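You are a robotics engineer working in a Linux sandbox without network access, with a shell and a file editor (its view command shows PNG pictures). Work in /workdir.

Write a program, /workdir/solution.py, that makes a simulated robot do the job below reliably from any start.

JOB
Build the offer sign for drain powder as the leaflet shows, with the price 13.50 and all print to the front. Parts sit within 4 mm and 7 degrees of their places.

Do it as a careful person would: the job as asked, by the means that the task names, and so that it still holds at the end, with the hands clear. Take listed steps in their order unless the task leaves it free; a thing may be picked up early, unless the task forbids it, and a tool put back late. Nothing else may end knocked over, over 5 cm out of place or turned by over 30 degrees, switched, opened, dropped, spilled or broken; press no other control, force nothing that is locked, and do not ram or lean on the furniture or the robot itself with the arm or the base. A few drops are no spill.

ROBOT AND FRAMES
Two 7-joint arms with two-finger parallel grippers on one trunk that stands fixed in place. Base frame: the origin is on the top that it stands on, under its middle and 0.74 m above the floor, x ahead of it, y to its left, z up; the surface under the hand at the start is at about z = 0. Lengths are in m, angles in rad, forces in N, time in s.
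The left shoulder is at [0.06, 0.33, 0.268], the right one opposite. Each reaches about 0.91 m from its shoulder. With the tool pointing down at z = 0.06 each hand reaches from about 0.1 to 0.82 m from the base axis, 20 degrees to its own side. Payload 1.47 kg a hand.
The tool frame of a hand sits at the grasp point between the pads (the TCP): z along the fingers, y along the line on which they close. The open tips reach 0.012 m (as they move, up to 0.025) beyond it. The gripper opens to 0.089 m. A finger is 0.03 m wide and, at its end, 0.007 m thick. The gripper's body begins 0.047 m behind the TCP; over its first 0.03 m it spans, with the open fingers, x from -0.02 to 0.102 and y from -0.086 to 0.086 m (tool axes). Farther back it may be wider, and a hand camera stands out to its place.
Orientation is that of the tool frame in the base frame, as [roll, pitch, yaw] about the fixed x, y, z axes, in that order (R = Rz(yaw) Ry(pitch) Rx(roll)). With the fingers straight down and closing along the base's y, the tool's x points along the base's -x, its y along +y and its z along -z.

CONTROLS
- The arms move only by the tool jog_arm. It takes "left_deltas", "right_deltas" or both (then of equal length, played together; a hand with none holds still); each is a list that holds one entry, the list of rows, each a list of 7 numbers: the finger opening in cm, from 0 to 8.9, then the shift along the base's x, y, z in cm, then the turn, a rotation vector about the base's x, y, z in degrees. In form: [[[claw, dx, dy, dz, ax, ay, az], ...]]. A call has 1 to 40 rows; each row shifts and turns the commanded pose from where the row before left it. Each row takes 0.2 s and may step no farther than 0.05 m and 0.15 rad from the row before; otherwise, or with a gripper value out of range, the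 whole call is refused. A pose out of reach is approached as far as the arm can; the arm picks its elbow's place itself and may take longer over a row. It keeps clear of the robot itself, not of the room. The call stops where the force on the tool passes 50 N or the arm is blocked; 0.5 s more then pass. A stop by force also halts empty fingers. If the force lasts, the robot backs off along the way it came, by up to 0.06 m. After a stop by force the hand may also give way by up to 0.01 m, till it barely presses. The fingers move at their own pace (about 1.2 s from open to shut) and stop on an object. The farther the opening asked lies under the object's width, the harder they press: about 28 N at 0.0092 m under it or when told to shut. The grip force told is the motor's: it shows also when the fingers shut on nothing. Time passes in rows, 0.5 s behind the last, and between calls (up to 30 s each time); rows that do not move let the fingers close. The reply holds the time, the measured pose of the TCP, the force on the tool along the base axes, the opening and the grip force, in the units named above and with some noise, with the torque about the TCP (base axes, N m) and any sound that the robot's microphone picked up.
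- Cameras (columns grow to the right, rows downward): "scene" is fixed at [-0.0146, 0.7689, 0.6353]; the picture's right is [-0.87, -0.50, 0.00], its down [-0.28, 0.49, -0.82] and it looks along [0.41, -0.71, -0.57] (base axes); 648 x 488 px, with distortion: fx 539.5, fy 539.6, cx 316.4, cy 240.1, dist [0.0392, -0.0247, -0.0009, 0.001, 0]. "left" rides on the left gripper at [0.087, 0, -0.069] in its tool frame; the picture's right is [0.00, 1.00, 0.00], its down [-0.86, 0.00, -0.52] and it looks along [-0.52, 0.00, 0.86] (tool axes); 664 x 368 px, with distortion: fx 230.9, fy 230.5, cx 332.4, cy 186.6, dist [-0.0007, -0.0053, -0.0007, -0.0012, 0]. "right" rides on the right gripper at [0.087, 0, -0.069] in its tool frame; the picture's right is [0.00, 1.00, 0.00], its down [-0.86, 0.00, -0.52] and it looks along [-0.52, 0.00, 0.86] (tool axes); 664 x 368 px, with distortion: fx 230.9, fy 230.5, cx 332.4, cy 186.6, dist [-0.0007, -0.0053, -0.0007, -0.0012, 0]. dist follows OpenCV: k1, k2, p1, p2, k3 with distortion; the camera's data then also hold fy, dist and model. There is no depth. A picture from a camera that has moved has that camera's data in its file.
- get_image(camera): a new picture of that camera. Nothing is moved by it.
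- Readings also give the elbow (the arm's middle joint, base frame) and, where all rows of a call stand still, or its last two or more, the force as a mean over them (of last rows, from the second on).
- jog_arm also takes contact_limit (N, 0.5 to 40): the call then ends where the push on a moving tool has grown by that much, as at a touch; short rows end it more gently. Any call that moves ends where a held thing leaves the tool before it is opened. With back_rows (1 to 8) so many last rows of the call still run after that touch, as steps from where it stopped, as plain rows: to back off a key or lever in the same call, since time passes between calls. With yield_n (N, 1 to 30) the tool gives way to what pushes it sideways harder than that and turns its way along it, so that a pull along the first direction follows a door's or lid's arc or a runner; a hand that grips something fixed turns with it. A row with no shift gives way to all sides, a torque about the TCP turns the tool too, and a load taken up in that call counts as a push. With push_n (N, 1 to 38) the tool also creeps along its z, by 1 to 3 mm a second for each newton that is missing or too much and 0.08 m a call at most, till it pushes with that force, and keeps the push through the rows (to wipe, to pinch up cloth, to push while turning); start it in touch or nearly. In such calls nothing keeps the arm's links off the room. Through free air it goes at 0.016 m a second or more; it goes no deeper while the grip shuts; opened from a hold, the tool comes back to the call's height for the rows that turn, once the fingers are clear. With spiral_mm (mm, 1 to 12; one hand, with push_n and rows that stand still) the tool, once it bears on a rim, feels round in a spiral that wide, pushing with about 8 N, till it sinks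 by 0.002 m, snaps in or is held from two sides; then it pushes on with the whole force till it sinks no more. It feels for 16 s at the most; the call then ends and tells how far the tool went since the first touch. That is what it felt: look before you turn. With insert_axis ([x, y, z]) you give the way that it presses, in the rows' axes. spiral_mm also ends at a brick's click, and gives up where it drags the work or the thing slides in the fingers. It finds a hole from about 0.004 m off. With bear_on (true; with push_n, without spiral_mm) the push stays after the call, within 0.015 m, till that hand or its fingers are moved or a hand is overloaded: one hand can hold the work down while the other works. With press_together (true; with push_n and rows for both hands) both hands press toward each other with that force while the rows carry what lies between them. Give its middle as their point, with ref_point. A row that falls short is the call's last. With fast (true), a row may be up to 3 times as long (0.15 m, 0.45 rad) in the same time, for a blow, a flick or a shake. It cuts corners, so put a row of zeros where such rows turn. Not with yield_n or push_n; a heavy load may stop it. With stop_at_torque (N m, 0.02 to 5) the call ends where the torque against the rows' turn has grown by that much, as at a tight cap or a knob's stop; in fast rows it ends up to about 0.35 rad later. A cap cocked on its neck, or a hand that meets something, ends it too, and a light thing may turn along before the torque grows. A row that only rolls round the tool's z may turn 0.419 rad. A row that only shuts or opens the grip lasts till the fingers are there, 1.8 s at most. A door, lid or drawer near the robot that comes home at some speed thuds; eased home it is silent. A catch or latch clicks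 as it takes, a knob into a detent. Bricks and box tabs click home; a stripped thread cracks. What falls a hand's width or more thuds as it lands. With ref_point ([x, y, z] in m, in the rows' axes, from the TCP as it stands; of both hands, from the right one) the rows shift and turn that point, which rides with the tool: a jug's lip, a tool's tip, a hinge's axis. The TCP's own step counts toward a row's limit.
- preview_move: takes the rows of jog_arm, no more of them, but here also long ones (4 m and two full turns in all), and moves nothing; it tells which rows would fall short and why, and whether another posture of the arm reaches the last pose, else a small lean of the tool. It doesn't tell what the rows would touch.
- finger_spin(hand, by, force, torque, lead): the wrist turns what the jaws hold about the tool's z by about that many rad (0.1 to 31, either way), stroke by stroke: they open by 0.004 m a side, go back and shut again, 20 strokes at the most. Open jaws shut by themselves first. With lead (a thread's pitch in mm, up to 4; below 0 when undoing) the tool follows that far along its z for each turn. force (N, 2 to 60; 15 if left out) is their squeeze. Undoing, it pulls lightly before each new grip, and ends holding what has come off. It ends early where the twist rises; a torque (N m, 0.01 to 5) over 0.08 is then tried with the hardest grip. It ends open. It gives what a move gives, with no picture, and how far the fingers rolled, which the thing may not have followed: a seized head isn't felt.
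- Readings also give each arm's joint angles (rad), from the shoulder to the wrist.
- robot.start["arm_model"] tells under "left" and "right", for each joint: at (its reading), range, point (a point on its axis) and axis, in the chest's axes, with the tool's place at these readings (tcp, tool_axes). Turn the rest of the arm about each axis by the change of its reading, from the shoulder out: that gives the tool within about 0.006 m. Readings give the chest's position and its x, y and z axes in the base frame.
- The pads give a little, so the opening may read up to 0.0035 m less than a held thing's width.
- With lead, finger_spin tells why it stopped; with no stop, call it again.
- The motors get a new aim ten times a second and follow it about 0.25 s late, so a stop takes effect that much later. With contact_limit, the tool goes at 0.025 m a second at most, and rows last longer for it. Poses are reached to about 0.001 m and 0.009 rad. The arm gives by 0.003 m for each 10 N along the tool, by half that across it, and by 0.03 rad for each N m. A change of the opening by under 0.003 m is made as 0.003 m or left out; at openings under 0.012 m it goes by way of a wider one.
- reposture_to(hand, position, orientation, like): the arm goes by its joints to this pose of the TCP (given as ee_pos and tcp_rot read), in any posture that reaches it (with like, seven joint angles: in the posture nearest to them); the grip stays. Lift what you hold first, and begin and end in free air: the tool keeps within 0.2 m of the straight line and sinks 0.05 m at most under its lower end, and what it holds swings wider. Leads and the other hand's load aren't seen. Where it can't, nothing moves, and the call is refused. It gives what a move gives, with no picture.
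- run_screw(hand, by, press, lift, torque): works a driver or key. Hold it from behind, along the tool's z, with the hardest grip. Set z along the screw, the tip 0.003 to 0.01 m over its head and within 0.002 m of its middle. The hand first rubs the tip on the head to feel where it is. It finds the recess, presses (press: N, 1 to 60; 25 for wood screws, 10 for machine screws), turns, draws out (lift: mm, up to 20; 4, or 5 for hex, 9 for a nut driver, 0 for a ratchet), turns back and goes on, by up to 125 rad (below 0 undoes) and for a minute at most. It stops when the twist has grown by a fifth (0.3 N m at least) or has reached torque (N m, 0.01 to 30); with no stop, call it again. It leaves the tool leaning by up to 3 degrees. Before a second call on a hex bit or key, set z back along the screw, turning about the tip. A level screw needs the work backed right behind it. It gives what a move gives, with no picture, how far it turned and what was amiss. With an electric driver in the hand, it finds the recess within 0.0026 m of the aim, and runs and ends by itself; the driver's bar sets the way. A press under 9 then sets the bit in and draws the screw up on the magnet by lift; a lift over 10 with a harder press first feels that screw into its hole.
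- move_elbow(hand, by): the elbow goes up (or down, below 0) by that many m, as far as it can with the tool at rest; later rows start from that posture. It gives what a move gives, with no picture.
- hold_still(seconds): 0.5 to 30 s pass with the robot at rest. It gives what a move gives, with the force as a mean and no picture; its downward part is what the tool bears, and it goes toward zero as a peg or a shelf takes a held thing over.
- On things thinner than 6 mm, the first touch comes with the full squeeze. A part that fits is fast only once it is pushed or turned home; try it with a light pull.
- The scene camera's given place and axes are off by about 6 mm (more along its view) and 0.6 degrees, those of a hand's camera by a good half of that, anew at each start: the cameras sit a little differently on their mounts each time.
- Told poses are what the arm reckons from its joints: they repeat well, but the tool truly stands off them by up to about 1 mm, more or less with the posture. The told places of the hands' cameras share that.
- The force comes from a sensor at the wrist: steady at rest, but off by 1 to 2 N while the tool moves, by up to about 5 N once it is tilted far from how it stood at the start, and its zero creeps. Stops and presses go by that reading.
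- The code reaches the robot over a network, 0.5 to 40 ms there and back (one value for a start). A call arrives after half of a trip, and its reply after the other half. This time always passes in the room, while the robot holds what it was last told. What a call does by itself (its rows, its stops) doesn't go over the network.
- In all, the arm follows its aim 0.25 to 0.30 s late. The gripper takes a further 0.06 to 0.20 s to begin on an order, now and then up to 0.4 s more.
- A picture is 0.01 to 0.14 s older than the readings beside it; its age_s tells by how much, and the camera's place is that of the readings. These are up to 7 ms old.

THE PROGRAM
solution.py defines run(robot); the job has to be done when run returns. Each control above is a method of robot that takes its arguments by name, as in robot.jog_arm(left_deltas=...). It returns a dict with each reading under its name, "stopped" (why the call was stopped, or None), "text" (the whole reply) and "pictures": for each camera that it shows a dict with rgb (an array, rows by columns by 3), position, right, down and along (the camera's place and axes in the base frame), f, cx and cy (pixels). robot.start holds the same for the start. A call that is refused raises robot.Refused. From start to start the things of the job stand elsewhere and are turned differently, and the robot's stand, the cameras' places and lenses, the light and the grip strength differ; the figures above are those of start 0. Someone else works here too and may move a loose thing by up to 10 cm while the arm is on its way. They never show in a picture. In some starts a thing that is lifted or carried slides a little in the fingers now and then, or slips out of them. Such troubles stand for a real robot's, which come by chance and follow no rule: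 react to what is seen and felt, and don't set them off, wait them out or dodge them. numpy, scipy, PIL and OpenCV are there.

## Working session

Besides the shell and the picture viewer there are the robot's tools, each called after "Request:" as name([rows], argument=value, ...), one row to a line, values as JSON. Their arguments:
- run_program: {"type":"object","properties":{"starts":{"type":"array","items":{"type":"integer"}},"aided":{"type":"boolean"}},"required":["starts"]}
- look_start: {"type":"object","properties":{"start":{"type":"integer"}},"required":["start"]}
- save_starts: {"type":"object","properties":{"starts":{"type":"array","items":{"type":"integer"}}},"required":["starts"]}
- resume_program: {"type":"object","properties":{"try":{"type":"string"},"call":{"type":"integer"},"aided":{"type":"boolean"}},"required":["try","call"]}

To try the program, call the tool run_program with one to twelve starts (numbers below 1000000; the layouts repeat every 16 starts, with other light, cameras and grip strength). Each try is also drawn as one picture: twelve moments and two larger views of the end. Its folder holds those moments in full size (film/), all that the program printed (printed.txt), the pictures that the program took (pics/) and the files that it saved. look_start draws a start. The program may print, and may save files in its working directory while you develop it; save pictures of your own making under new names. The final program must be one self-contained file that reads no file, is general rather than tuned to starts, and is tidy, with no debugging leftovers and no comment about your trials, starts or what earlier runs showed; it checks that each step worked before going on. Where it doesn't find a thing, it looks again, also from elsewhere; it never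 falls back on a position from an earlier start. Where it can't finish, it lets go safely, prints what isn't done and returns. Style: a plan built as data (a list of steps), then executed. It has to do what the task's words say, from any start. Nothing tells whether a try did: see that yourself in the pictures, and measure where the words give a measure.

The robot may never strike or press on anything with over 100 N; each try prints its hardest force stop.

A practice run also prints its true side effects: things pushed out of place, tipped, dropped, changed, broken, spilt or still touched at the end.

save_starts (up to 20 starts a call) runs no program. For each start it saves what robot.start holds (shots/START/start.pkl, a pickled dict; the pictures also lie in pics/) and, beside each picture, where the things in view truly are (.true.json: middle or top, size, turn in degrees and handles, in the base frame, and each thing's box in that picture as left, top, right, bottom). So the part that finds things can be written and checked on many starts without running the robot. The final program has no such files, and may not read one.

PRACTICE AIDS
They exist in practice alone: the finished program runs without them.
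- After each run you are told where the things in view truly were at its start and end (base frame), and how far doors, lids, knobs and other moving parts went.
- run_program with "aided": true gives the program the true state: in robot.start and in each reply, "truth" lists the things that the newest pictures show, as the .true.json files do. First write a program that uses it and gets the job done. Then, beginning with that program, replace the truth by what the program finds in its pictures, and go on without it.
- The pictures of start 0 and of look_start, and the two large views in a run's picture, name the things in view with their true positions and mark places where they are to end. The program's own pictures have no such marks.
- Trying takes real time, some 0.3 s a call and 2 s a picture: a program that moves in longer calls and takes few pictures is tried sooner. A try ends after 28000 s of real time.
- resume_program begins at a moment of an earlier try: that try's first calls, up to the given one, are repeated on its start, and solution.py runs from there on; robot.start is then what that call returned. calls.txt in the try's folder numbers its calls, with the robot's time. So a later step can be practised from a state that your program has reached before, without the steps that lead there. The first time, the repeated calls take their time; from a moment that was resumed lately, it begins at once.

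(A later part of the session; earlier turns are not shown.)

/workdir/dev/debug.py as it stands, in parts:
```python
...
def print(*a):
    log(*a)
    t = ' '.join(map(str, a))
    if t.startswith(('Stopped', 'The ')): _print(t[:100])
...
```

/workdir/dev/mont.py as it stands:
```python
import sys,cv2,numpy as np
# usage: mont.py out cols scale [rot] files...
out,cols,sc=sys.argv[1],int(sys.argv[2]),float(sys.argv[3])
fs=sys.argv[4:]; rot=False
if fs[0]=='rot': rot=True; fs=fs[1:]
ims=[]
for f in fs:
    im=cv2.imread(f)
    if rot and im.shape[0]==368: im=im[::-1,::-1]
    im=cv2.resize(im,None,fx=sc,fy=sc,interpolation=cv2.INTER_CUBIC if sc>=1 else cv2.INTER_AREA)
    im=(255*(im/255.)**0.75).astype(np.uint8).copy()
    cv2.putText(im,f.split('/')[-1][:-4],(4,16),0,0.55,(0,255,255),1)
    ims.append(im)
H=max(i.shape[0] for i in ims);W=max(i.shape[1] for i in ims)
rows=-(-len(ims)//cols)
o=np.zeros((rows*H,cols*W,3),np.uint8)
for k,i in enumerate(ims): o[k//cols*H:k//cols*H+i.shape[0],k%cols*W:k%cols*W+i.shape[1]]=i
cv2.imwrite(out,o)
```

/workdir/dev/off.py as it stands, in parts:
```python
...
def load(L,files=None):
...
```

View /workdir/m0.png

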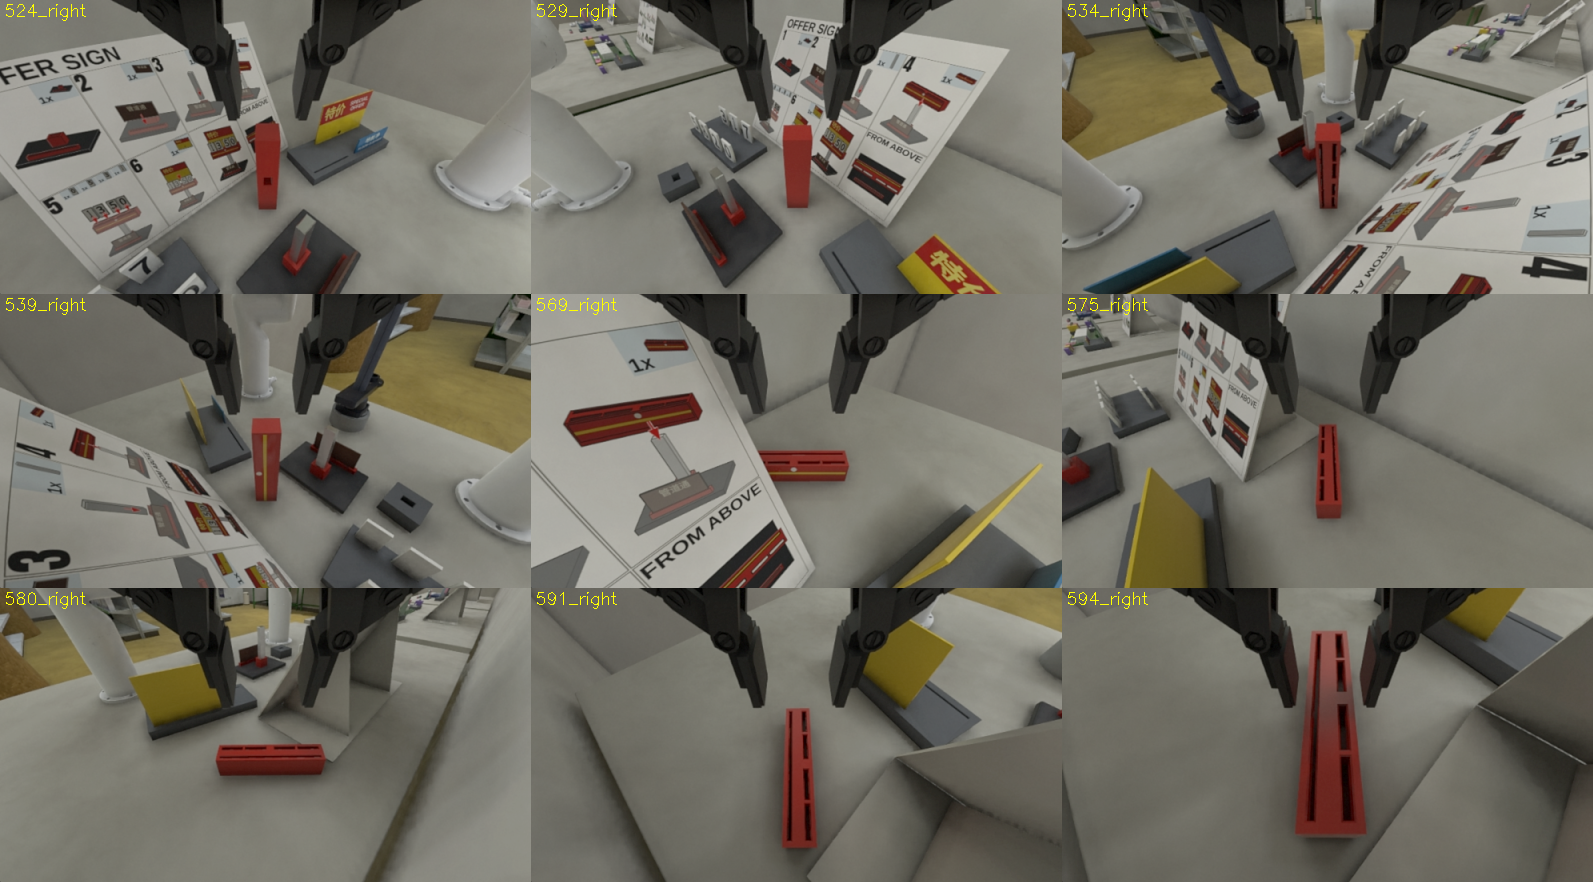

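View /workdir/m1.png

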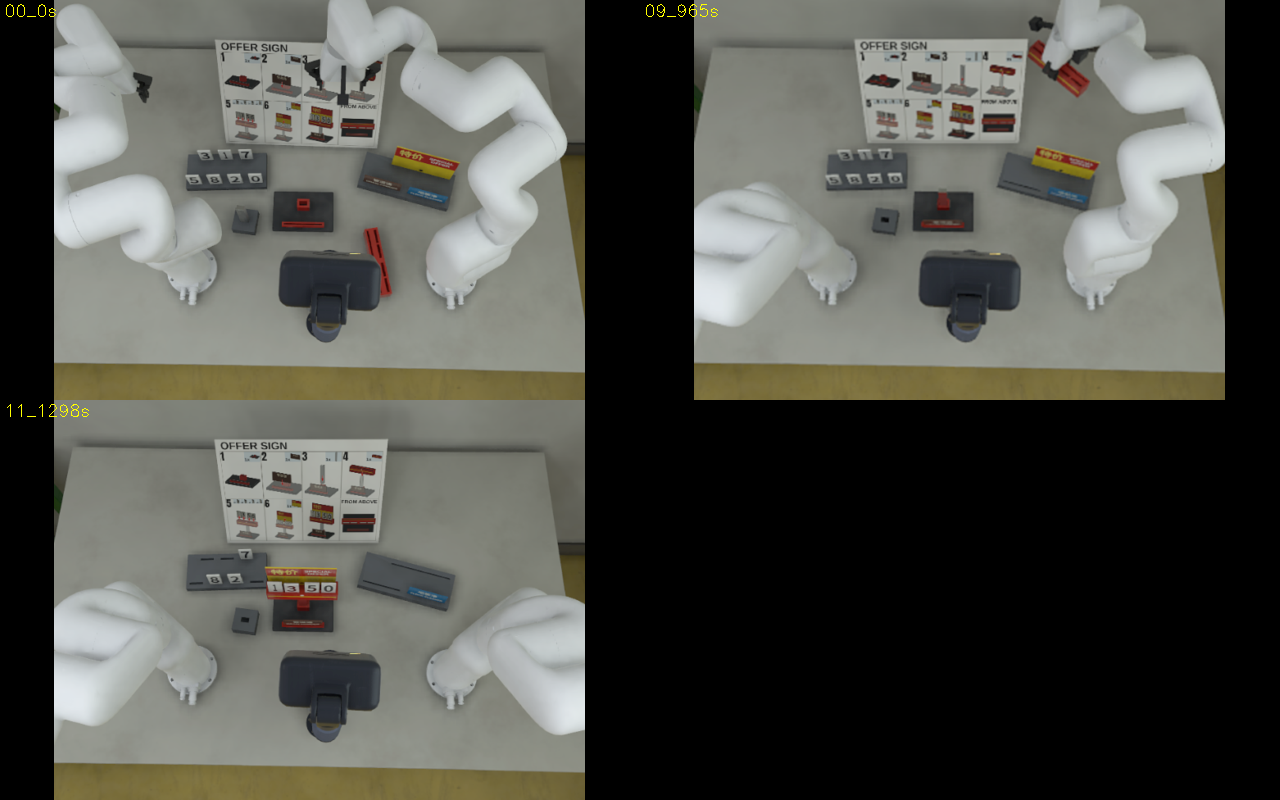

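```bash
cd /workdir; for s in 101 106 107; do echo == $s; python3 - $s <<'E'
import json,glob,numpy as np,sys
fs=[f for f in sorted(glob.glob(f'/workdir/runs/048_start{sys.argv[1]}/pics/*.json')) if 'true' not in f]
for f in fs[-42:]:
    d=json.load(open(f))
    print(f.split('/')[-1][:-5],np.round(d['position'],3),np.round(d['along'],2),end=' | ')
E
echo; done
```

```text
== 101
387_right [0.49  0.199 0.321] [-0.15 -0.49 -0.86] | 390_right [0.49  0.2   0.161] [-0.15 -0.49 -0.86] | 395_right [0.49  0.199 0.119] [-0.15 -0.49 -0.86] | 397_right [0.49  0.199 0.155] [-0.15 -0.49 -0.86] | 403_right [ 0.321 -0.038  0.356] [-0.   -0.51 -0.86] | 406_right [ 0.321 -0.04   0.283] [-0.   -0.51 -0.86] | 413_right [ 0.321 -0.038  0.314] [ 0.   -0.51 -0.86] | 420_right [0.431 0.246 0.32 ] [-0.15 -0.5  -0.85] | 424_right [0.431 0.246 0.16 ] [-0.15 -0.5  -0.85] | 428_right [0.431 0.246 0.119] [-0.15 -0.5  -0.85] | 430_right [0.431 0.247 0.154] [-0.15 -0.5  -0.85] | 436_right [ 0.321 -0.085  0.357] [-0.   -0.52 -0.85] | 439_right [ 0.321 -0.084  0.281] [-0.   -0.52 -0.85] | 446_right [ 0.321 -0.081  0.313] [ 0.   -0.54 -0.84] | 463_left [0.383 0.09  0.321] [-0.16 -0.5  -0.85] | 466_left [0.384 0.089 0.16 ] [-0.16 -0.49 -0.85] | 470_left [0.384 0.089 0.12 ] [-0.16 -0.5  -0.85] | 472_left [0.384 0.089 0.154] [-0.16 -0.5  -0.85] | 479_left [ 0.322 -0.125  0.358] [-0.   -0.52 -0.86] | 482_left [ 0.322 -0.127  0.282] [-0.   -0.52 -0.86] | 497_left [ 0.321 -0.128  0.36 ] [ 0.   -0.51 -0.86] | 511_right [ 0.486 -0.149  0.469] [-0.52  0.   -0.86] | 514_right [ 0.151 -0.149  0.469] [ 0.52 -0.   -0.85] | 529_left [ 0.323 -0.127  0.359] [ 0.   -0.51 -0.86] | 542_right [ 0.487 -0.148  0.469] [-0.52 -0.   -0.85] | 545_right [ 0.151 -0.149  0.469] [ 0.52 -0.   -0.85] | 560_left [ 0.322 -0.128  0.359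] [-0.   -0.51 -0.86] | 563_left [ 0.328 -0.128  0.282] [-0.02 -0.51 -0.86] | 571_left [ 0.324 -0.131  0.309] [-0.01 -0.5  -0.86] | 588_right [ 0.127 -0.213  0.412] [ 0.74  0.   -0.68] | 595_right [ 0.454 -0.4    0.32 ] [-0.12 -0.5  -0.85] | 598_right [ 0.454 -0.399  0.204] [-0.12 -0.5  -0.85] | 602_right [ 0.453 -0.4    0.164] [-0.12 -0.5  -0.85] | 604_right [ 0.453 -0.4    0.198] [-0.12 -0.5  -0.86] | 611_right [ 0.34  -0.06   0.401] [ 0.   -0.52 -0.85] | 614_right [ 0.341 -0.063  0.327] [-0.   -0.51 -0.86] | 622_right [ 0.339 -0.063  0.358] [ 0.01 -0.52 -0.86] | 628_right [ 0.142 -0.153  0.41 ] [ 0.74  0.01 -0.67] | 633_right [ 0.12  -0.149  0.391] [ 0.75  0.   -0.66] | 638_right [ 0.139 -0.234  0.391] [ 0.68  0.32 -0.67] | 643_right [ 0.138 -0.065  0.392] [ 0.67 -0.31 -0.67] | 648_right [ 0.12  -0.149  0.352] [ 0.74 -0.   -0.67] | 
== 106
274_left [0.322 0.151 0.312] [ 0.   -0.52 -0.85] | 281_left [0.397 0.427 0.32 ] [ 0.16 -0.49 -0.86] | 284_left [0.397 0.428 0.159] [ 0.15 -0.5  -0.86] | 289_left [0.397 0.428 0.119] [ 0.15 -0.5  -0.86] | 291_left [0.397 0.428 0.154] [ 0.15 -0.5  -0.86] | 298_left [0.323 0.11  0.356] [ 0.   -0.52 -0.86] | 301_left [0.323 0.111 0.281] [-0.   -0.52 -0.85] | 309_left [0.324 0.109 0.315] [-0.01 -0.51 -0.86] | 317_left [0.375 0.268 0.321] [-0.16  0.49 -0.86] | 321_left [0.374 0.268 0.16 ] [-0.16  0.49 -0.86] | 325_left [0.374 0.268 0.12 ] [-0.16  0.49 -0.86] | 327_left [0.374 0.268 0.155] [-0.16  0.49 -0.86] | 334_left [ 0.322 -0.11   0.357] [ 0.    0.51 -0.86] | 337_left [ 0.321 -0.11   0.282] [ 0.01  0.51 -0.86] | 345_left [ 0.32  -0.109  0.315] [ 0.01  0.5  -0.86] | 352_left [0.371 0.279 0.32 ] [ 0.16 -0.49 -0.86] | 355_left [0.37  0.278 0.16 ] [ 0.16 -0.49 -0.86] | 360_left [0.372 0.277 0.119] [ 0.16 -0.49 -0.86] | 362_left [0.372 0.278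 0.154] [ 0.16 -0.49 -0.86] | 368_left [0.32  0.025 0.356] [ 0.01 -0.52 -0.85] | 371_left [0.32  0.023 0.281] [ 0.01 -0.52 -0.85] | 386_left [0.322 0.023 0.358] [ 0.   -0.51 -0.86] | 401_right [ 0.487 -0.001  0.47 ] [-0.52 -0.   -0.86] | 404_right [ 0.154 -0.001  0.47 ] [ 0.51 -0.01 -0.86] | 419_left [0.322 0.023 0.358] [-0.   -0.51 -0.86] | 433_right [ 0.487 -0.002  0.47 ] [-0.52 -0.   -0.86] | 436_right [ 0.153 -0.002  0.469] [ 0.52 -0.   -0.85] | 451_left [0.321 0.023 0.357] [ 0.01 -0.52 -0.86] | 466_right [ 0.487 -0.002  0.47 ] [-0.52 -0.   -0.86] | 469_right [ 0.153 -0.002  0.47 ] [ 0.52 -0.   -0.86] | 484_left [0.322 0.024 0.357] [ 0.   -0.52 -0.86] | 487_left [0.326 0.025 0.283] [-0.02 -0.52 -0.85] | 495_left [0.323 0.023 0.309] [-0.01 -0.52 -0.85] | 512_right [ 0.445 -0.188  0.321] [-0.15 -0.5  -0.86] | 515_right [ 0.444 -0.188  0.205] [-0.15 -0.5  -0.86] | 519_right [ 0.444 -0.189  0.164] [-0.15 -0.5  -0.86] | 521_right [ 0.445 -0.189  0.2  ] [-0.15 -0.49 -0.86] | 528_right [0.343 0.086 0.401] [-0.01 -0.52 -0.86] | 531_right [0.342 0.084 0.327] [-0.01 -0.52 -0.86] | 538_right [0.342 0.083 0.359] [-0.01 -0.51 -0.86] | 544_right [ 0.144 -0.002  0.411] [ 0.74 -0.   -0.67] | 549_right [ 0.121 -0.003  0.393] [ 0.74  0.   -0.67] | 
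== 107
203_left [ 0.186 -0.407  0.155] [ 0.09  0.26 -0.96] | 218_left [ 0.371 -0.086  0.29 ] [ 0.   -0.28 -0.96] | 228_left [ 0.284 -0.086  0.295] [-0.01 -0.28 -0.96] | 246_right [0.295 0.246 0.269] [ 0.05 -0.52 -0.85] | 249_right [0.296 0.244 0.16 ] [ 0.05 -0.52 -0.85] | 254_right [0.294 0.245 0.12 ] [ 0.05 -0.52 -0.85] | 256_right [0.295 0.245 0.155] [ 0.05 -0.52 -0.85] | 262_right [ 0.274 -0.001  0.306] [ 0.   -0.52 -0.86] | 265_right [ 0.275 -0.001  0.282] [ 0.   -0.52 -0.86] | 273_right [ 0.274 -0.001  0.312] [ 0.   -0.52 -0.86] | 280_right [0.29  0.299 0.322] [ 0.04 -0.52 -0.85] | 283_right [0.289 0.3   0.161] [ 0.06 -0.52 -0.85] | 288_right [0.291 0.299 0.121] [ 0.04 -0.52 -0.85] | 290_right [0.291 0.299 0.156] [ 0.05 -0.52 -0.85] | 296_right [ 0.275 -0.039  0.358] [ 0.   -0.52 -0.86] | 299_right [ 0.275 -0.039  0.282] [ 0.   -0.52 -0.86] | 307_right [ 0.274 -0.039  0.315] [ 0.   -0.52 -0.85] | 314_right [0.219 0.32  0.322] [ 0.05 -0.51 -0.86] | 317_right [0.22  0.32  0.161] [ 0.04 -0.52 -0.86] | 322_right [0.22  0.32  0.121] [ 0.04 -0.51 -0.86] | 324_right [0.22  0.321 0.156] [ 0.04 -0.51 -0.86] | 330_right [ 0.275 -0.083  0.357] [-0.   -0.54 -0.84] | 333_right [ 0.275 -0.083  0.281] [-0.   -0.54 -0.84] | 341_right [ 0.274 -0.081  0.314] [ 0.   -0.54 -0.84] | 358_left [ 0.246 -0.014  0.32 ] [-0.04  0.52 -0.86] | 361_left [ 0.245 -0.013  0.16 ] [-0.04  0.52 -0.86] | 365_left [ 0.245 -0.013  0.119] [-0.04  0.52 -0.86] | 367_left [ 0.246 -0.013  0.154] [-0.04  0.52 -0.86] | 373_left [ 0.274 -0.298  0.358] [ 0.    0.51 -0.86] | 377_left [ 0.271 -0.298  0.282] [ 0.    0.51 -0.86] | 392_left [ 0.27  -0.298  0.357] [ 0.01  0.51 -0.86] | 395_left [ 0.274 -0.299  0.281] [-0.01  0.51 -0.86] | 405_left [ 0.274 -0.302  0.308] [-0.    0.51 -0.86] | 421_right [ 0.393 -0.319  0.322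] [-0.03 -0.52 -0.86] | 424_right [ 0.394 -0.319  0.205] [-0.03 -0.52 -0.86] | 428_right [ 0.394 -0.32   0.164] [-0.03 -0.52 -0.86] | 430_right [ 0.394 -0.32   0.2  ] [-0.03 -0.52 -0.86] | 436_right [ 0.29  -0.063  0.403] [ 0.01 -0.52 -0.86] | 439_right [ 0.293 -0.064  0.327] [ 0.01 -0.52 -0.86] | 447_right [ 0.292 -0.066  0.358] [ 0.01 -0.51 -0.86] | 453_right [ 0.095 -0.153  0.41 ] [ 0.75  0.01 -0.66] | 458_right [ 0.074 -0.152  0.392] [ 0.74  0.   -0.67] | 
```

```bash
cd /workdir; cat dev/p3c_scene.py
```

```text
# ---------------------------------------------------------------- the table

WIDE, NARROW = (12, 8, 5, 3, 2), (3, 2, 1.5, 1.5)
NUDGES = np.array([(0, 0, 0), (8, 0, 0), (-8, 0, 0), (16, 0, 0), (-16, 0, 0), (0, 8, 0), (0, -8, 0)]) / 1000
FOUND = 0.45


def on_table(body, millimetres=10, degrees=6):
    return Unknown(body, "place", (millimetres, millimetres, 0), (0, 0, degrees))


def near_table(body):
    """Leaves room for the error of the arm that carries the camera."""
    return Unknown(body, "place", (3 if body.thick else 0.3, 3, 0.7), (0.12, 0.12, 2), levelled(body.place))


def in_its_play(body, seat):
    """Leaves room for a part's play in its seat, about halfway between there and where it was last seen."""
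    off = twist(inverse(seat) @ body.place) / 2
    return Unknown(body, "place", 0.4, (0.6, 0.6, 1.5), seat @ frame(off[:3], off[3:]))


def drifts(shots):
    """How far each camera may be from its told place: less once its mount is measured."""
    unknowns = []
    for shot in shots:
        shot.drift = np.eye(4)
        unknowns.append(Unknown(shot, "drift", *((0.4, 0.04) if shot.arm.calibrated else (4, 0.4))))
    return unknowns


class Scene:
    """What is known of the things on the table."""

    def __init__(self):
        self.kit = make_kit()
        self.wobbly = {}
        self.leaflet = None

    @property
    def bodies(self):
        return [body for body in self.kit.values() if body.located]

    def blocks(self, but=None):
        """The blocks of all that stands on the table."""
        return [block for body in self.bodies if body is not but and body.root.parent is None
                for block in body.blocks()]

    def load_of(self, body):
        """The body and all that rides on it."""
        return [each for each in self.kit.values() if each.rides_on(body)]

    def rating(self, shots, body):
        """From 0 to 1, how well the pictures bear out a body with its load."""
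        bodies = self.bodies
        outline, in_view = outline_match(shots, body, bodies)
        parts = [colour_match(shots, part, bodies) * (0.5 + 0.5 * outline_match(shots, part, bodies)[0])
                 for part in self.load_of(body) if part is not body]
        return (outline * ramp(in_view, 20, 60) * colour_match(shots, body, bodies)
                * (0.4 + 0.6 * np.mean(parts or [1])))

    def search(self, shots, body):
        """Seeks a body that stands on the table. Returns whether it was found."""
        foot = body.boxes[0]
        yaws = np.radians(np.arange(0, 360, 90 if foot.width == foot.depth else 180))
        shifts = (0, 0.012, -0.012) if body.name == "head" else (0,)
        best, best_pose = FOUND, body.place
        body.put(None)
        for pose in candidates(shots, body, self.bodies, 6):
            for yaw, shift in itertools.product(yaws, shifts):
                body.put(pose @ frame((shift, 0, 0), (0, 0, yaw)))
                fit(shots, [body], [on_table(body), *drifts(shots)], self.bodies, WIDE + NARROW[2:])
                rating = self.rating(shots, body)
                if body.name == "head":
                    rating *= 1 if bridge_contrast(shots, body, self.bodies) >= 0 else 0.5
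                if rating > best:
                    best, best_pose = rating, body.pose
            if best > 0.65:
                break
        body.put(best_pose)
        drifts(shots)
        return best > FOUND

    def settle(self, shots, but):
        """Fits the things that stand on the table to new pictures, as they may have been nudged."""
        bodies = self.bodies
        for body in bodies:
            if body.parent is None and body is not but:
                place, (match, in_view) = body.place, outline_match(shots, body, bodies)
                fit(shots, [body], [on_table(body)], bodies, NARROW if match > 0.7 else WIDE + NARROW[2:])
                if in_view < 200 or outline_match(shots, body, bodies)[0] < max(match, 0.6):
                    body.place = place
        if self.wobbly:
            fit(shots, self.wobbly, [in_its_play(*each) for each in self.wobbly.items()], bodies, (5, *NARROW))

    def search_fallen(self, shots, part):
        """Seeks a part that may lie anywhere and any way round; it is located afterwards if it was found."""
        if len(shots) < 2:
            return
        bodies, fixtures = self.bodies, [beam(foot, foot + (0, 0, 0.03), 0.09)
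                                         for foot in (arm.points[0] * (1, 1, 0) for arm in shots[0].tools)]
        if self.leaflet is not None:
            fixtures.append((self.leaflet[0], self.leaflet[1] + (0.02, 0.015, 0.01)))
        self.settle(shots, part)
        best, best_pose, others = 30, None, self.blocks()
        for _ in range(3):
            poses = fallen_poses(shots, part, bodies, fixtures)
            for pose in poses:
                part.put(pose)
                fit(shots, [part], [Unknown(part, "place", 4, 6)], [part, *bodies], (3, 2, *NARROW[1:]))
                match, in_view = outline_match(shots, part, [part, *bodies])
                if (match - 0.65) * in_view > best and distances([apply(part.pose, part.middle)], others)[0] > 0.001:
                    best, best_pose = (match - 0.65) * in_view, part.pose
            if best_pose is not None:
                break
            fixtures = [*fixtures, *((pose, half + 0.005) for pose, half in part.blocks(poses[0]))]
        part.put(best_pose)

    def read_print(self, shots, part):
        """Turns a part's pose so that its front and its top agree with its print. Returns whether that was clear."""
        place, turns, contrasts = part.place, [part.about_middle(turn) for turn in np.pi * np.eye(4, 3, -1)], []
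        for turn in turns:
            part.place = place @ turn
            contrasts.append(max(print_match(shot, part, self.bodies) for shot in shots))
        clear = max(contrasts) > LEGIBLE
        uprightness = np.round([(place @ turn)[2, 2] for turn in turns], 3)
        part.place = place @ turns[np.argmax(contrasts if clear else uprightness)]
        return clear or part.name == "post"

    def follow_loose(self, shots, part):
        """Fits a part that has shifted a little, lying squarely on something or leaning.
        Returns whether the pictures bear it out."""
        self.settle(shots, part)
        if part.parent:
            return self.shows_in_slot(shots, part)
        middle, up, things = apply(part.pose, part.middle), part.pose[2, :3], self.blocks(part)
        plumb = np.linspace(middle, middle * (1, 1, 0), 200)
        floor = plumb[distances(plumb, things) < 1e-5, 2].max(initial=0)
        guesses = [(part.pose, 3, 4, True)]
        for axis in np.eye(3)[np.abs(up) > 0.3]:
            square = part.about_middle(Rotation.align_vectors([up], [axis * np.sign(up)])[0].as_rotvec())
            pose = raised(part.pose @ square, floor + axis @ part.size / 2 - middle[2])
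            across, along = np.eye(3)[((1 - axis) * part.size).argsort()[1:]]
            guesses += [(pose @ frame(shift), 3 - 2.7 * axis, 4 * axis, False)
                        for shift in (0 * axis, 0.01 * along, -0.01 * along, 0.005 * across, -0.005 * across)]
        best, best_pose = 10, None
        for (pose, *spreads, leaning), reaches in itertools.product(guesses, (NARROW, WIDE[1:] + NARROW[2:])):
            part.put(pose)
            fit(shots, [part], [Unknown(part, "place", *spreads)], self.bodies, reaches)
            match, in_view = outline_match(shots, part, self.bodies)
            if match < 0.6 or in_view < 100:
                continue
            if leaning:
                sunk = -min(gap_between(part.blocks(), things), edge_points(part.blocks(), 1)[:, 2].min()) - 0.001
                match -= 0.08 + 40 * max(sunk, 0) + 0.2 * (gap_between(part.blocks(), things) > 0.004)
            if (match - 0.5) * in_view > best:
                best, best_pose = (match - 0.5) * in_view, part.pose
        part.put(best_pose)
        return part.located

    def shows_in_slot(self, shots, part):
        """Whether pictures of its faces show a part in the slot where it was stood; if not, it is lost."""
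        views = [apply(inverse(part.pose), shot.camera[:3, 3]) - part.middle for shot in shots]
        shots = [shot for shot, view in zip(shots, views) if abs(view[1]) > 0.3 * np.linalg.norm(view)]
        place = part.place
        fit(shots, [part], [Unknown(part, "place", 1.5, 1.5)], self.bodies, (5, *NARROW))
        match, in_view = outline_match(shots, part, self.bodies)
        part.place = place
        if match < 0.6 or in_view < 50:
            part.put(None)
        return part.located

    def calibrate(self, shots, reaches=WIDE + NARROW):
        """Measures how the cameras sit on their hands, from several views of the located things."""
        standing = [body for body in self.bodies if body.parent is None]
        arms = list(dict.fromkeys(shot.arm for shot in shots))
        for arm in arms:
            arm.calibrated = True
        mounts = [Unknown(arm, "mount", (3, 3, 6), 0.4, np.eye(4)) for arm in arms]
        fit(shots, standing, [*mounts, *drifts(shots), *map(on_table, standing)], self.bodies, reaches)

    def follow(self, shot, root):
        """Fits a thing that stands on the table to a new picture. Returns whether it is about where it was."""
        bodies, load = self.bodies, self.load_of(root)
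        loose = [body for body in self.wobbly if body in load]
        traced = [root, *loose]
        best, before = 0.45, [body.place for body in traced]
        found = before
        for shift in NUDGES:
            for body, place in zip(traced, [before[0] @ frame(shift), *before[1:]]):
                body.place = place
            fit([shot], traced, [near_table(root)], bodies, (5, 3, 2))
            unknowns = [near_table(root)] + [in_its_play(body, self.wobbly[body]) for body in loose]
            fit([shot], traced, unknowns, bodies, NARROW)
            match = least_match(shot, traced, bodies) - 0.18 * shift.any()
            if match > best:
                best, found = match, [body.place for body in traced]
            if best > 0.75:
                break
        for body, place in zip(traced, found):
            body.place = place
        if least_match(shot, traced, bodies) < 0.45:
            return False
        if root.name == "head" and bridge_contrast([shot], root, bodies) < -0.3:
            root.place = root.place @ HALF_TURN
        return True

    def follow_held(self, shot, part, slide, tilt):
        """Fits a thick part to a picture of the hand that holds it. Returns whether it has moved less than so far."""
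        arm, pads, before = part.parent, Body("pads", []), part.pose
        middle = frame(apply(arm.pose, (0, 0, PAD_MIDDLE)) - before[:3, 3]) @ before
        best, found = 0.7, None
        for sunk, turned in itertools.product((0, 0.008, 0.016), (0, 0.15, -0.15)):
            if best < 0.9:
                pads.put(middle @ frame((0, 0, -sunk), (0, turned, 0)), arm)
                part.parent, part.place = pads, inverse(middle) @ before
                fit([shot], [part], [Unknown(pads, "place", (0.3, 0.3, 4), (0.2, 3, 0.2))], [], (16, *WIDE))
                match = outline_match([shot], part, [])[0]
                if match > best:
                    best, found = match, part.pose
        part.put(before if found is None else found, arm)
        change = twist(inverse(before) @ part.pose)
        return found is not None and abs(change[2]) < slide and abs(change[4]) < tilt

    def has_slid(self, before, after, part):
        """Whether a part sits much lower in the fingers in one picture than in an earlier one."""
        if part.thick:
            return not self.follow_held(after, part, 0.007, 0.1)
        slides = np.arange(-0.002, 0.05, 0.001)
        misfits = slide_misfits(before, after, part, slides)
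        return misfits[slides < 0.009].min() > 0.9 * misfits[slides > 0.015].min()

    def shows(self, shot, part):
        """Whether a picture shows a part, upright or leaning, in the slot where it is thought to be."""
        bodies, place, scores = self.bodies, part.place, []
        for lean in (0, -0.045, 0.045):
            part.place = place @ frame(turn=(lean, 0, 0))
            fit([shot], [part], [Unknown(part, "place", (0.4, 0.4, 0.6), (1, 0.4, 0.5))], bodies, NARROW[1:3])
            outline, in_view = outline_match([shot], part, bodies)
            colour = 0.5 if part.boxes[0].colour in ("white", "metal") else colour_match([shot], part, bodies)
            scores.append((outline + colour) * (in_view > 30))
        part.place = place
        return max(scores) > 1.05

    def shows_front(self, shot, part):
        """The same for a view from the front, in which the print of a card or a tile has to read right."""
        if part.name in CARD_PRINT:
            return card_score(shot, part, self.bodies) > LEGIBLE
        if part.name.startswith("figure"):
            scores = figure_scores(shot, part, self.bodies)
            if scores is None or scores[FIGURES.index(part.name[-1])] < max(scores.max(), LEGIBLE):
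                return False
        return self.shows(shot, part)

    def rename(self, body, name):
        self.kit[name] = self.kit.pop(body.name)
        body.name = name

    def read_figures(self, shot):
        """Names the tiles after their print. Returns whether that was clear."""
        tiles = self.load_of(self.kit["figure holder"])[1:]
        scores = [figure_scores(shot, tile, self.bodies) for tile in tiles]
        if any(each is None for each in scores):
            return False
        rows, columns = linear_sum_assignment(scores, maximize=True)
        if np.array(scores)[rows, columns].min() < LEGIBLE:
            return False
        for row, column in zip(rows, columns):
            self.rename(tiles[row], f"figure {FIGURES[column]}")
        return True

    def read_cards(self, shot):
        """Names the brown card for drain powder and the blue one for floor cleaner. Returns whether that was clear."""
        cards = [body for body in self.bodies if body.boxes[0].colour == "printed"]
        warmth = []
        for card in cards:
            colours, areas, _ = surface_colours(shot, card, self.bodies)
            warmth.append(areas @ np.log((colours[:, 0] + 0.02) / (colours[:, 2] + 0.02)) / (areas.sum() + 20))
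        if np.ptp(warmth) < 0.25:
            return False
        for k, name in zip(np.argsort(warmth), ("floor cleaner card", "drain powder card")):
            self.rename(cards[k], name)
        return True
```

```bash
cd /workdir; python3 dev/mont.py m0.png 3 0.8 rot runs/048_start101/pics/{439_right,446_right,479_left,482_left,497_left,529_left,560_left,563_left,571_left}.png runs/048_start106/pics/{368_left,371_left,386_left,484_left,487_left,495_left}.png; grep -n "get_image" runs/048_start101/calls.txt | sed -n '58,70p' | tr '\n' ';'
```

```text
354:354 651.5 s get_image;357:357 656.0 s get_image;364:364 667.0 s get_image;371:371 673.7 s get_image;374:374 681.8 s get_image;378:378 686.5 s get_image;380:380 688.7 s get_image;386:386 695.7 s get_image;389:389 700.3 s get_image;396:396 711.2 s get_image;412:412 737.1 s get_image;415:415 745.4 s get_image;419:419 750.1 s get_image;
```

View /workdir/m0.png

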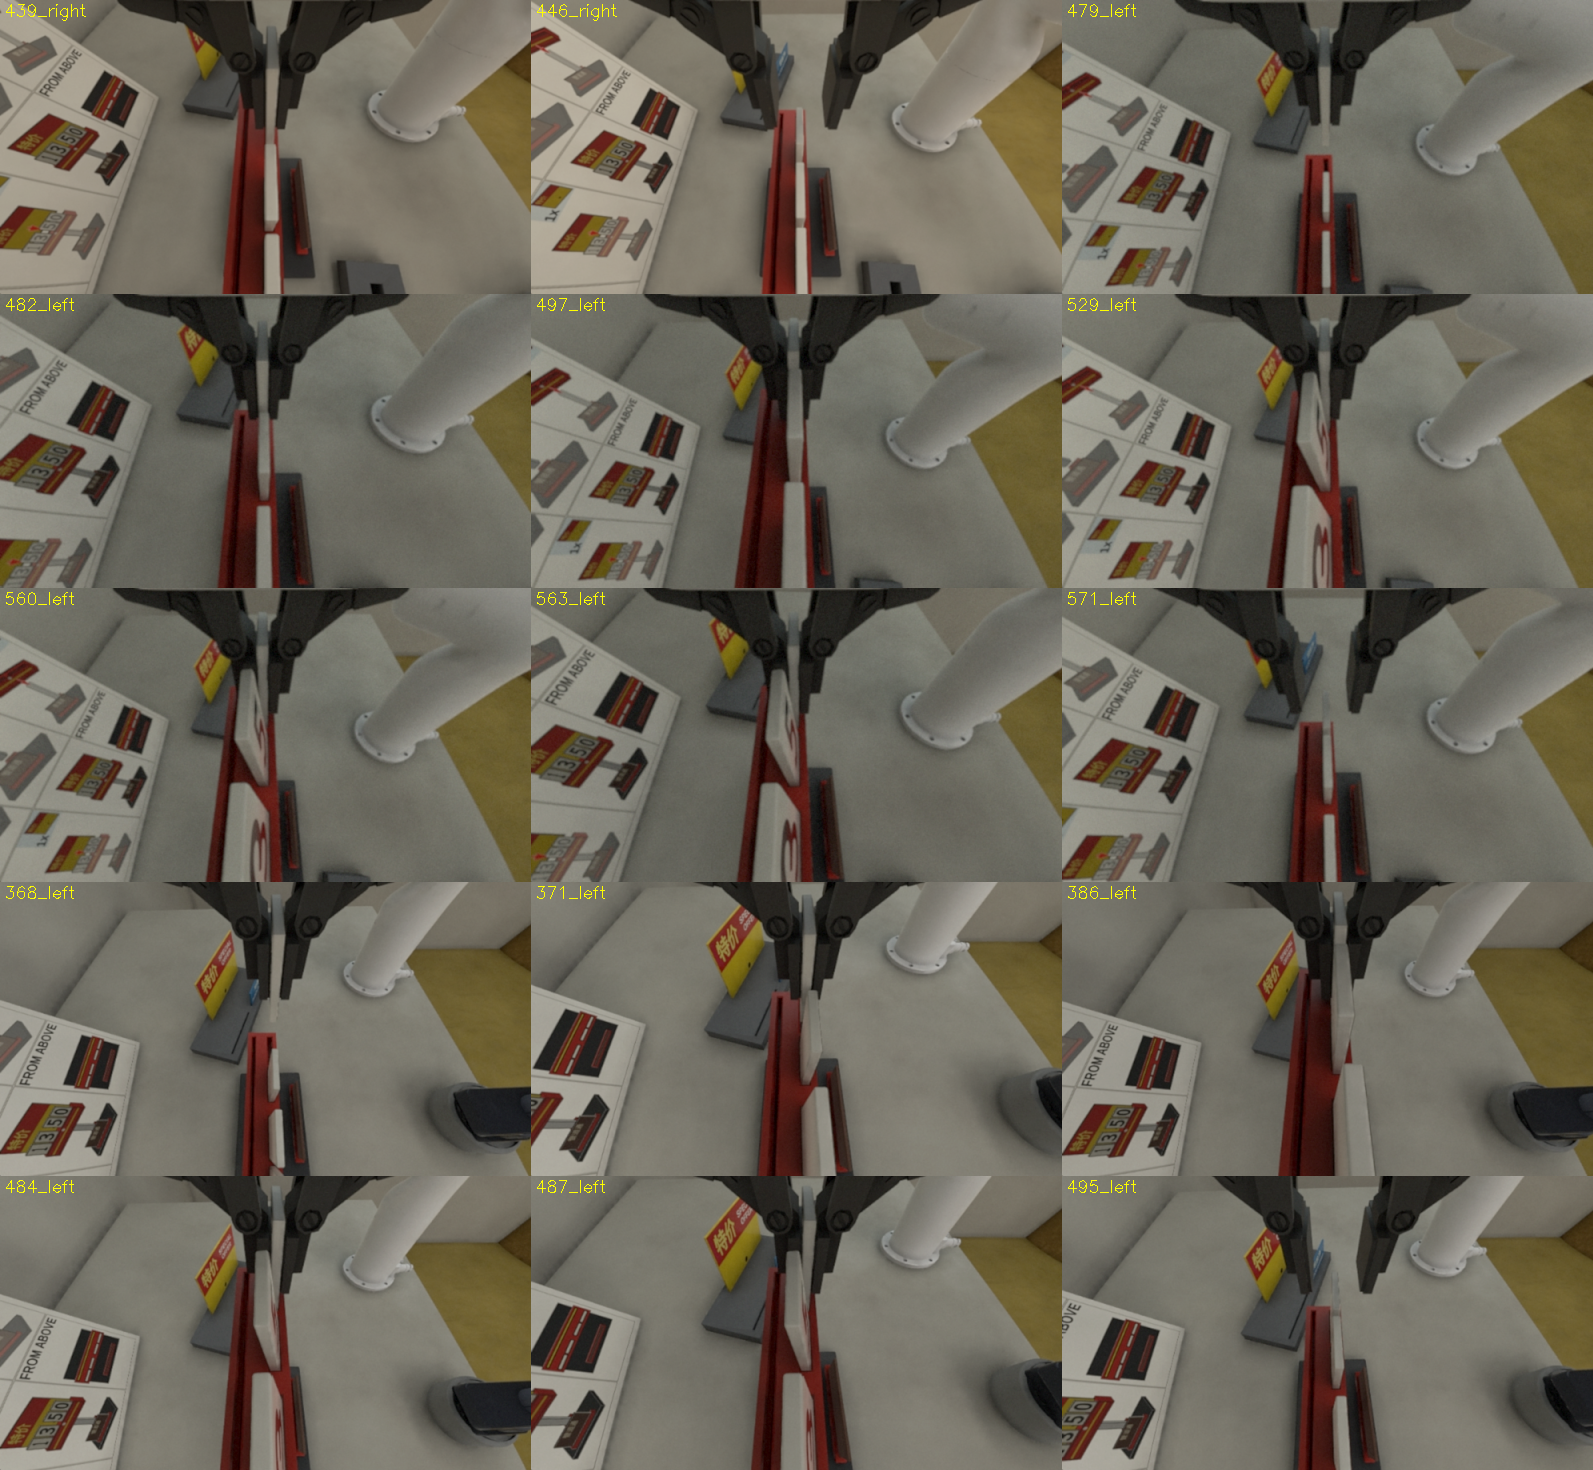

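```bash
cd /workdir; cat dev/resume.py; cat dev/debug.py | head -150; cat dev/build.sh
```

```text
# resume.py [-x extra.py] RUN:N:part ... : dbg build that restores the job from the last picture <= N and recovers + fits the part
import sys, glob, os, pickle, base64, zlib, subprocess
args=sys.argv[1:]; extra=''
if args[0]=='-x': extra=open(args[1]).read(); args=args[2:]
states=[]
for a in args:
    run,n,part=a.split(':'); d=f'/workdir/runs/{run}'
    fs=sorted(glob.glob(d+'/s*.pkl'),key=lambda f:int(os.path.basename(f)[1:-4]))
    k=max(i for i,f in enumerate(fs) if int(os.path.basename(f)[1:-4])<=int(n))
    calls=[l.split() for l in open(d+'/calls.txt')]
    gi=[c for c in calls if c[-1]=='get_image']; gi=gi[len(gi)-len(fs):]
    s=pickle.load(open(fs[k],'rb')); s.pop('pic'); s['state'].pop('truth',None); s['part']=part.replace('_',' ')
    states.append(s); call=int(gi[k][0])-1
    while [c for c in calls if c[0]==str(call)][0][-1] in('get_image','preview_move'): call-=1
    print(run,'call',call,'t',s['state']['t'])
subprocess.run(['/workdir/dev/build.sh','dbg'])
open('/workdir/solution.py','a').write(f'''
import base64, zlib
STATES = pickle.loads(zlib.decompress(base64.b64decode({base64.b64encode(zlib.compress(pickle.dumps(states)))!r})))
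def body(job, part):
    job.recover(part, part.pose[:3, 3] if part.located else job.arms[0].pose[:3, 3])
    job.assemble(next(f for f in FITTINGS if f.part == part.name))
{extra}
def run(robot):
    global PLAN
    s = min(STATES, key=lambda s: sum(np.abs(np.subtract(s['state'][k], robot.start[k])).sum() for k in ('left_ee_pos', 'right_ee_pos', 't')))
    robot.start = {{**s['state'], **robot.start}}
    def restore(job):
        fresh = make_kit(); job.kit.clear()
        for name, boxes, slots, par, place in s['kit']:
            twin = fresh.get(name) or make_kit()['tile 0' if name.startswith('figure ') else 'product card 0']
            twin.name = name; job.kit[name] = twin
        for name, boxes, slots, par, place in s['kit']:
            b = job.kit[name]; b.place = place; b.parent = None if par is None else job.rig.arms.get(par) or job.kit[par]
        job.scene.leaflet = s['leaflet']; job.scene.wobbly = [job.kit[n] for n in s['wobbly']]
        for a in job.arms: a.mount, a.calibrated = s['mounts'][a.side]
        rehome(job); body(job, job.kit[s['part']])
    PLAN = [('resumed', restore, ())]
    try: _run(robot)
    except Exception as e:
        import traceback; log('Stopped CRASH', traceback.format_exc()); _print('CRASH', repr(e)[:150])
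''')


# ======== DEBUG
import pickle, time
np.set_printoptions(precision=1, suppress=True, linewidth=200)
TN = {'base': 'sign base', 'head': 'sign head', 'post': 'sign post', **{f'figure {d}': f'figure {w} tile' for d, w in zip('0123578', 'zero one two three five seven eight'.split())}}
import builtins
_print = builtins.print
def log(*a):
    with open('log.txt', 'a') as f: _print(*a, file=f)
def print(*a):
    log(*a)
    t = ' '.join(map(str, a))
    if t.startswith(('Stopped', 'The ')): _print(t[:100])
_call = Rig.call
def call(self, control, **a):
    self.n = getattr(self, 'n', 0) + 1
    r = _call(self, control, **a)
    if r.get('stopped'):
        side = a.get('hand') or ('left' if 'left_deltas' in a else 'right')
        print(f'   [{self.n}] {control} STOP {r["stopped"][:75]}', np.array(r.get(f'{side}_wrist_force', [0])), np.array(r[f'{side}_ee_pos']) * 1000, 'w', r[f'{side}_gripper_width'], 't', r['t'])
    for line in r.get('text', '').split('\n'):
        if 'sound' in line.lower(): print(f'   [{self.n}]', line)
    return r
Rig.call = call
def versus(job, body):
    t = {t['name']: t for t in job.rig.state.get('truth', [])}.get(TN.get(body.name, body.name))
    if not t or not body.located: return ''
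    c = apply(body.pose, (0, 0, t['size'][2] / 2))
    return f"{body.name} err {(c - t['centre']) * 1000} yaw {(np.degrees(heading(body.pose)) - t['yaw'] + 90) % 180 - 90:.1f} tilt {t['tilt']}"
_init = Job.__init__
def init(self, robot):
    global JOB
    JOB = self; _init(self, robot); self.rig.n = 0
Job.__init__ = init
_look = Job.look
def look(self, arm):
    s = _look(self, arm)
    ref = lambda p: None if p is None else p.name if isinstance(p, Body) else p.side
    pickle.dump({'pic': s.lens, 'state': {k: v for k, v in self.rig.state.items() if k != 'pictures'}, 'side': arm.side, 'leaflet': self.scene.leaflet,
                 'kit': [(b.name, [tuple(x) for x in b.boxes], [tuple(x) for x in b.slots], ref(b.parent), b.place) for b in self.kit.values()], 'wobbly': [b.name for b in self.scene.wobbly],
                 'mounts': {a.side: (a.mount, a.calibrated) for a in self.arms}}, open(f's{self.rig.n:03d}.pkl', 'wb'))
    h = self.held_by(arm)
    if h: print(f'   [{self.rig.n}] held', versus(self, h), 'w', arm.width)
    return s
Job.look = look
def wrap(cls, name, say):
    f = getattr(cls, name)
    def g(self, *a, **k):
        r = f(self, *a, **k); t = say(self, r, *a)
        if t: print(f'   [{JOB.rig.n}] {name}', t)
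        return r
    setattr(cls, name, g)
_follow = Scene.follow
def follow(self, shot, root):
    p = root.pose; ok = _follow(self, shot, root); tr = [root] + [w for w in self.wobbly if w.root is root]
    print(f'   [{JOB.rig.n}] follow', ok, root.name, 'by', (root.pose - p)[:3, 3] * 1000, f'{least_match(shot, tr, self.bodies):.2f}', *[f'{versus(JOB, b)} |' for b in tr])
    return ok
Scene.follow = follow
wrap(Scene, 'search', lambda s, r, shots, b: f'{r} {b.name} {s.rating(shots, b) if b.located else 0:.2f} {versus(JOB, b)}')
wrap(Scene, 'shows', lambda s, r, shot, b: f'{r} {b.name} {outline_match([shot], b, s.bodies)[0]:.2f} {versus(JOB, b)}')
wrap(Scene, 'shows_front', lambda s, r, shot, b: b.name.startswith('figure') and f'{r} {b.name} {(lambda x: x if x is None else x * 100)(figure_scores(shot, b, s.bodies))}')
wrap(Scene, 'follow_held', lambda s, r, shot, b, *a: f'{r} {outline_match([shot], b, [])[0]:.2f} {versus(JOB, b)}')
wrap(Scene, 'has_slid', lambda s, r, a, b, part: f'{r} {part.name}')
_approach = Job.approach
def approach(self, arm, part, hold):
    print(f'   [{self.rig.n}] choose_hold {part.name} {arm.side} shift {(hold @ frame((0, 0, PAD_MIDDLE)))[0, 3] * 1000:.0f} pitch {np.degrees(np.arccos(-hold[2, 2])):.0f} x {hold[0, 0]:.0f}')
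    return _approach(self, arm, part, hold)
Job.approach = approach
wrap(Job, 'way_out', lambda s, r, *a: f'DRAW {r if r is None else r[:2, 3] * 1000}')
wrap(Job, 'insert', lambda s, r, part, f, *a: f"{r} {(inverse(f.pose) @ part.pose)[:3, 3] * 1000} t {s.rig.state['t']}" + ('' if r else ' REC'))
wrap(Job, 'free_slots', lambda s, r, *a: f"REC {[(x.host.name[:4], round(x.place[0, 3] * 1000), round(x.place[2, 2])) for x in r[:3]]} of {len(r)}")
wrap(Scene, 'shows_in_slot', lambda s, r, shots, b: f'REC {r} {len(shots)} shots')
wrap(Job, 'may_graze_leaflet', lambda s, r, *a: r and s.scene.leaflet is not None and 'GRAZE')
wrap(Job, 'survey', lambda s, r: 'leaflet ' + ('NONE' if s.scene.leaflet is None else f'{s.scene.leaflet[0][:2, 3] * 1000} {np.degrees(heading(s.scene.leaflet[0])):.0f}'))
wrap(Job, 'put_back', lambda s, r, *a: f'PUTBACK {s.pickup.pose[:2, 3] * 1000}')
wrap(Job, 'seek', lambda s, r, arm, part, f: f'SEEK found {part.name} in {part.parent and part.parent.name}')
wrap(Arm, 'can_move', lambda s, r, g: not r and f'CANNOT {s.side} {g[:3, 3] * 1000}')
_swing = Arm.swing
def swing(self, goal, posture, splits=2):
    if splits < 2: print(f'   [{self.rig.n}] SPLIT', splits, self.joints, posture)
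    try: _swing(self, goal, posture, splits)
    except NoWay as t:
        print(f'   [{self.rig.n}] NOWAY', self.side, goal[:3, 3] * 1000, goal[:3, 2], str(t)[:150], self.pose[:3, 3] * 1000); raise
    if not self.is_at(goal, 0.003, 0.02): print(f'   [{self.rig.n}] INEXACT', self.side, goal[:3, 3] * 1000, self.pose[:3, 3] * 1000, np.degrees(turn_between(self.pose, goal)), self.rig.state['text'][:200])
Arm.swing = swing
def lie(job, b):
    if not b.located: return 'NOT FOUND'
    t = {t['name']: t for t in job.rig.state.get('truth', [])}.get(TN.get(b.name, b.name)); c = apply(b.pose, b.middle)
    return f"{b.name} at {c * 1000} up {b.pose[2, :3]}" + (f" err {(c - t['centre']) * 1000} tilt {np.degrees(np.arccos(np.clip(b.pose[2, 2], -1, 1))):.0f}/{t['tilt']}" if t else ' unseen')
wrap(Scene, 'search_fallen', lambda s, r, shots, b: 'REC ' + lie(JOB, b))
wrap(Scene, 'follow_loose', lambda s, r, shots, b: f'REC {r} {len(shots)} shots {outline_match(shots, b, s.bodies)[0] if r else 0:.2f}')
wrap(Scene, 'read_print', lambda s, r, shots, b: f'REC {r} {max([0] + [print_match(x, b, s.bodies) for x in shots]):.2f} ' + lie(JOB, b))
_turn_over = Job.turn_over
def turn_over(self, arm, hold, part, holds):
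    print(f'   [{self.rig.n}] turn_over REC {arm.side} w{span_of(part, hold) * 1000:.0f} pitch {np.degrees(np.arccos(min(1, -(part.pose @ hold)[2, 2]))):.0f} left {best_rest(part, hold)[0]}')
    return _turn_over(self, arm, hold, part, holds)
Job.turn_over = turn_over
wrap(Arm, 'rub', lambda s, r, d: f'REC {d * 1000} {r * 1000} {s.reading("wrist_force")}')
wrap(Job, 'shift', lambda s, r, part, h, n: 'REC ' + lie(s, part))
wrap(Arm, 'shove', lambda s, r, d: f'REC {d * 1000} to {s.pose[:3, 3] * 1000} {s.pose[:3, 2]}')
_set_claw = Arm.set_claw
def set_claw(self, o):
    w = self.width; _set_claw(self, o)
    if o < self.span and w > .002 and self.width < w - .002: print(f'   [{self.rig.n}] shut {self.width} z {self.pose[2, 3]:.4f}')
Arm.set_claw = set_claw
wrap(Job, 'close_on', lambda s, r, arm, part, hold: f'{r} w {arm.width}')
def true(job, b):
    t = {t['name']: t for t in job.rig.state.get('truth', [])}.get(TN.get(b.name, b.name))
    return f"{np.array(t['centre']) * 1000} t{t['tilt']}" if t else '-'
_let_go = Job.let_go
def let_go(self, arm, part, parent, place):
    before, thought = true(self, part), apply(part.pose, part.middle) * 1000
    _let_go(self, arm, part, parent, place)
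    if parent is None: print(f'   [{self.rig.n}] DOWN REC', thought, before, '>', true(self, part))
Job.let_go = let_go
_run = run
def run(robot):
    try: _run(robot)
    except Exception as e:
        import traceback; log('Stopped CRASH', traceback.format_exc()); _print('CRASH', repr(e)[:150])

def rehome(job):
    spots = {**{f'figure {d}': k for d, k in zip('5820317', range(7))}}
    fresh = make_kit(); job.homes = {}
    for name, b in job.kit.items():
        t = fresh.get(name) or (fresh[f'tile {spots[name]}'] if name in spots else fresh['product card %d' % (name != 'drain powder card')])
        if t.parent: job.homes[b] = Slot(job.kit[t.parent.name], t.place, t.parent.size[2] - t.place[2, 3])

def traced(f):
    def g(*a, **k):
        try: return f(*a, **k)
        except Trouble: raise
        except Exception as e:
            import traceback; log('Stopped CRASH', traceback.format_exc()); raise
    return g
PLAN = [(t, traced(getattr(Job, f.__name__) if hasattr(Job, f.__name__) else f), a) for t, f, a in PLAN]
#!/bin/bash
cd /workdir
cat dev/p1_model.py dev/p2_arm.py dev/p3_vision.py dev/p3b_fallen.py dev/p3c_scene.py dev/p4_job.py > solution.py
if [ "$1" = dbg ]; then cat dev/debug.py >> solution.py; fi
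python3 -c "import ast;ast.parse(open('solution.py').read())" && wc -l solution.py
```

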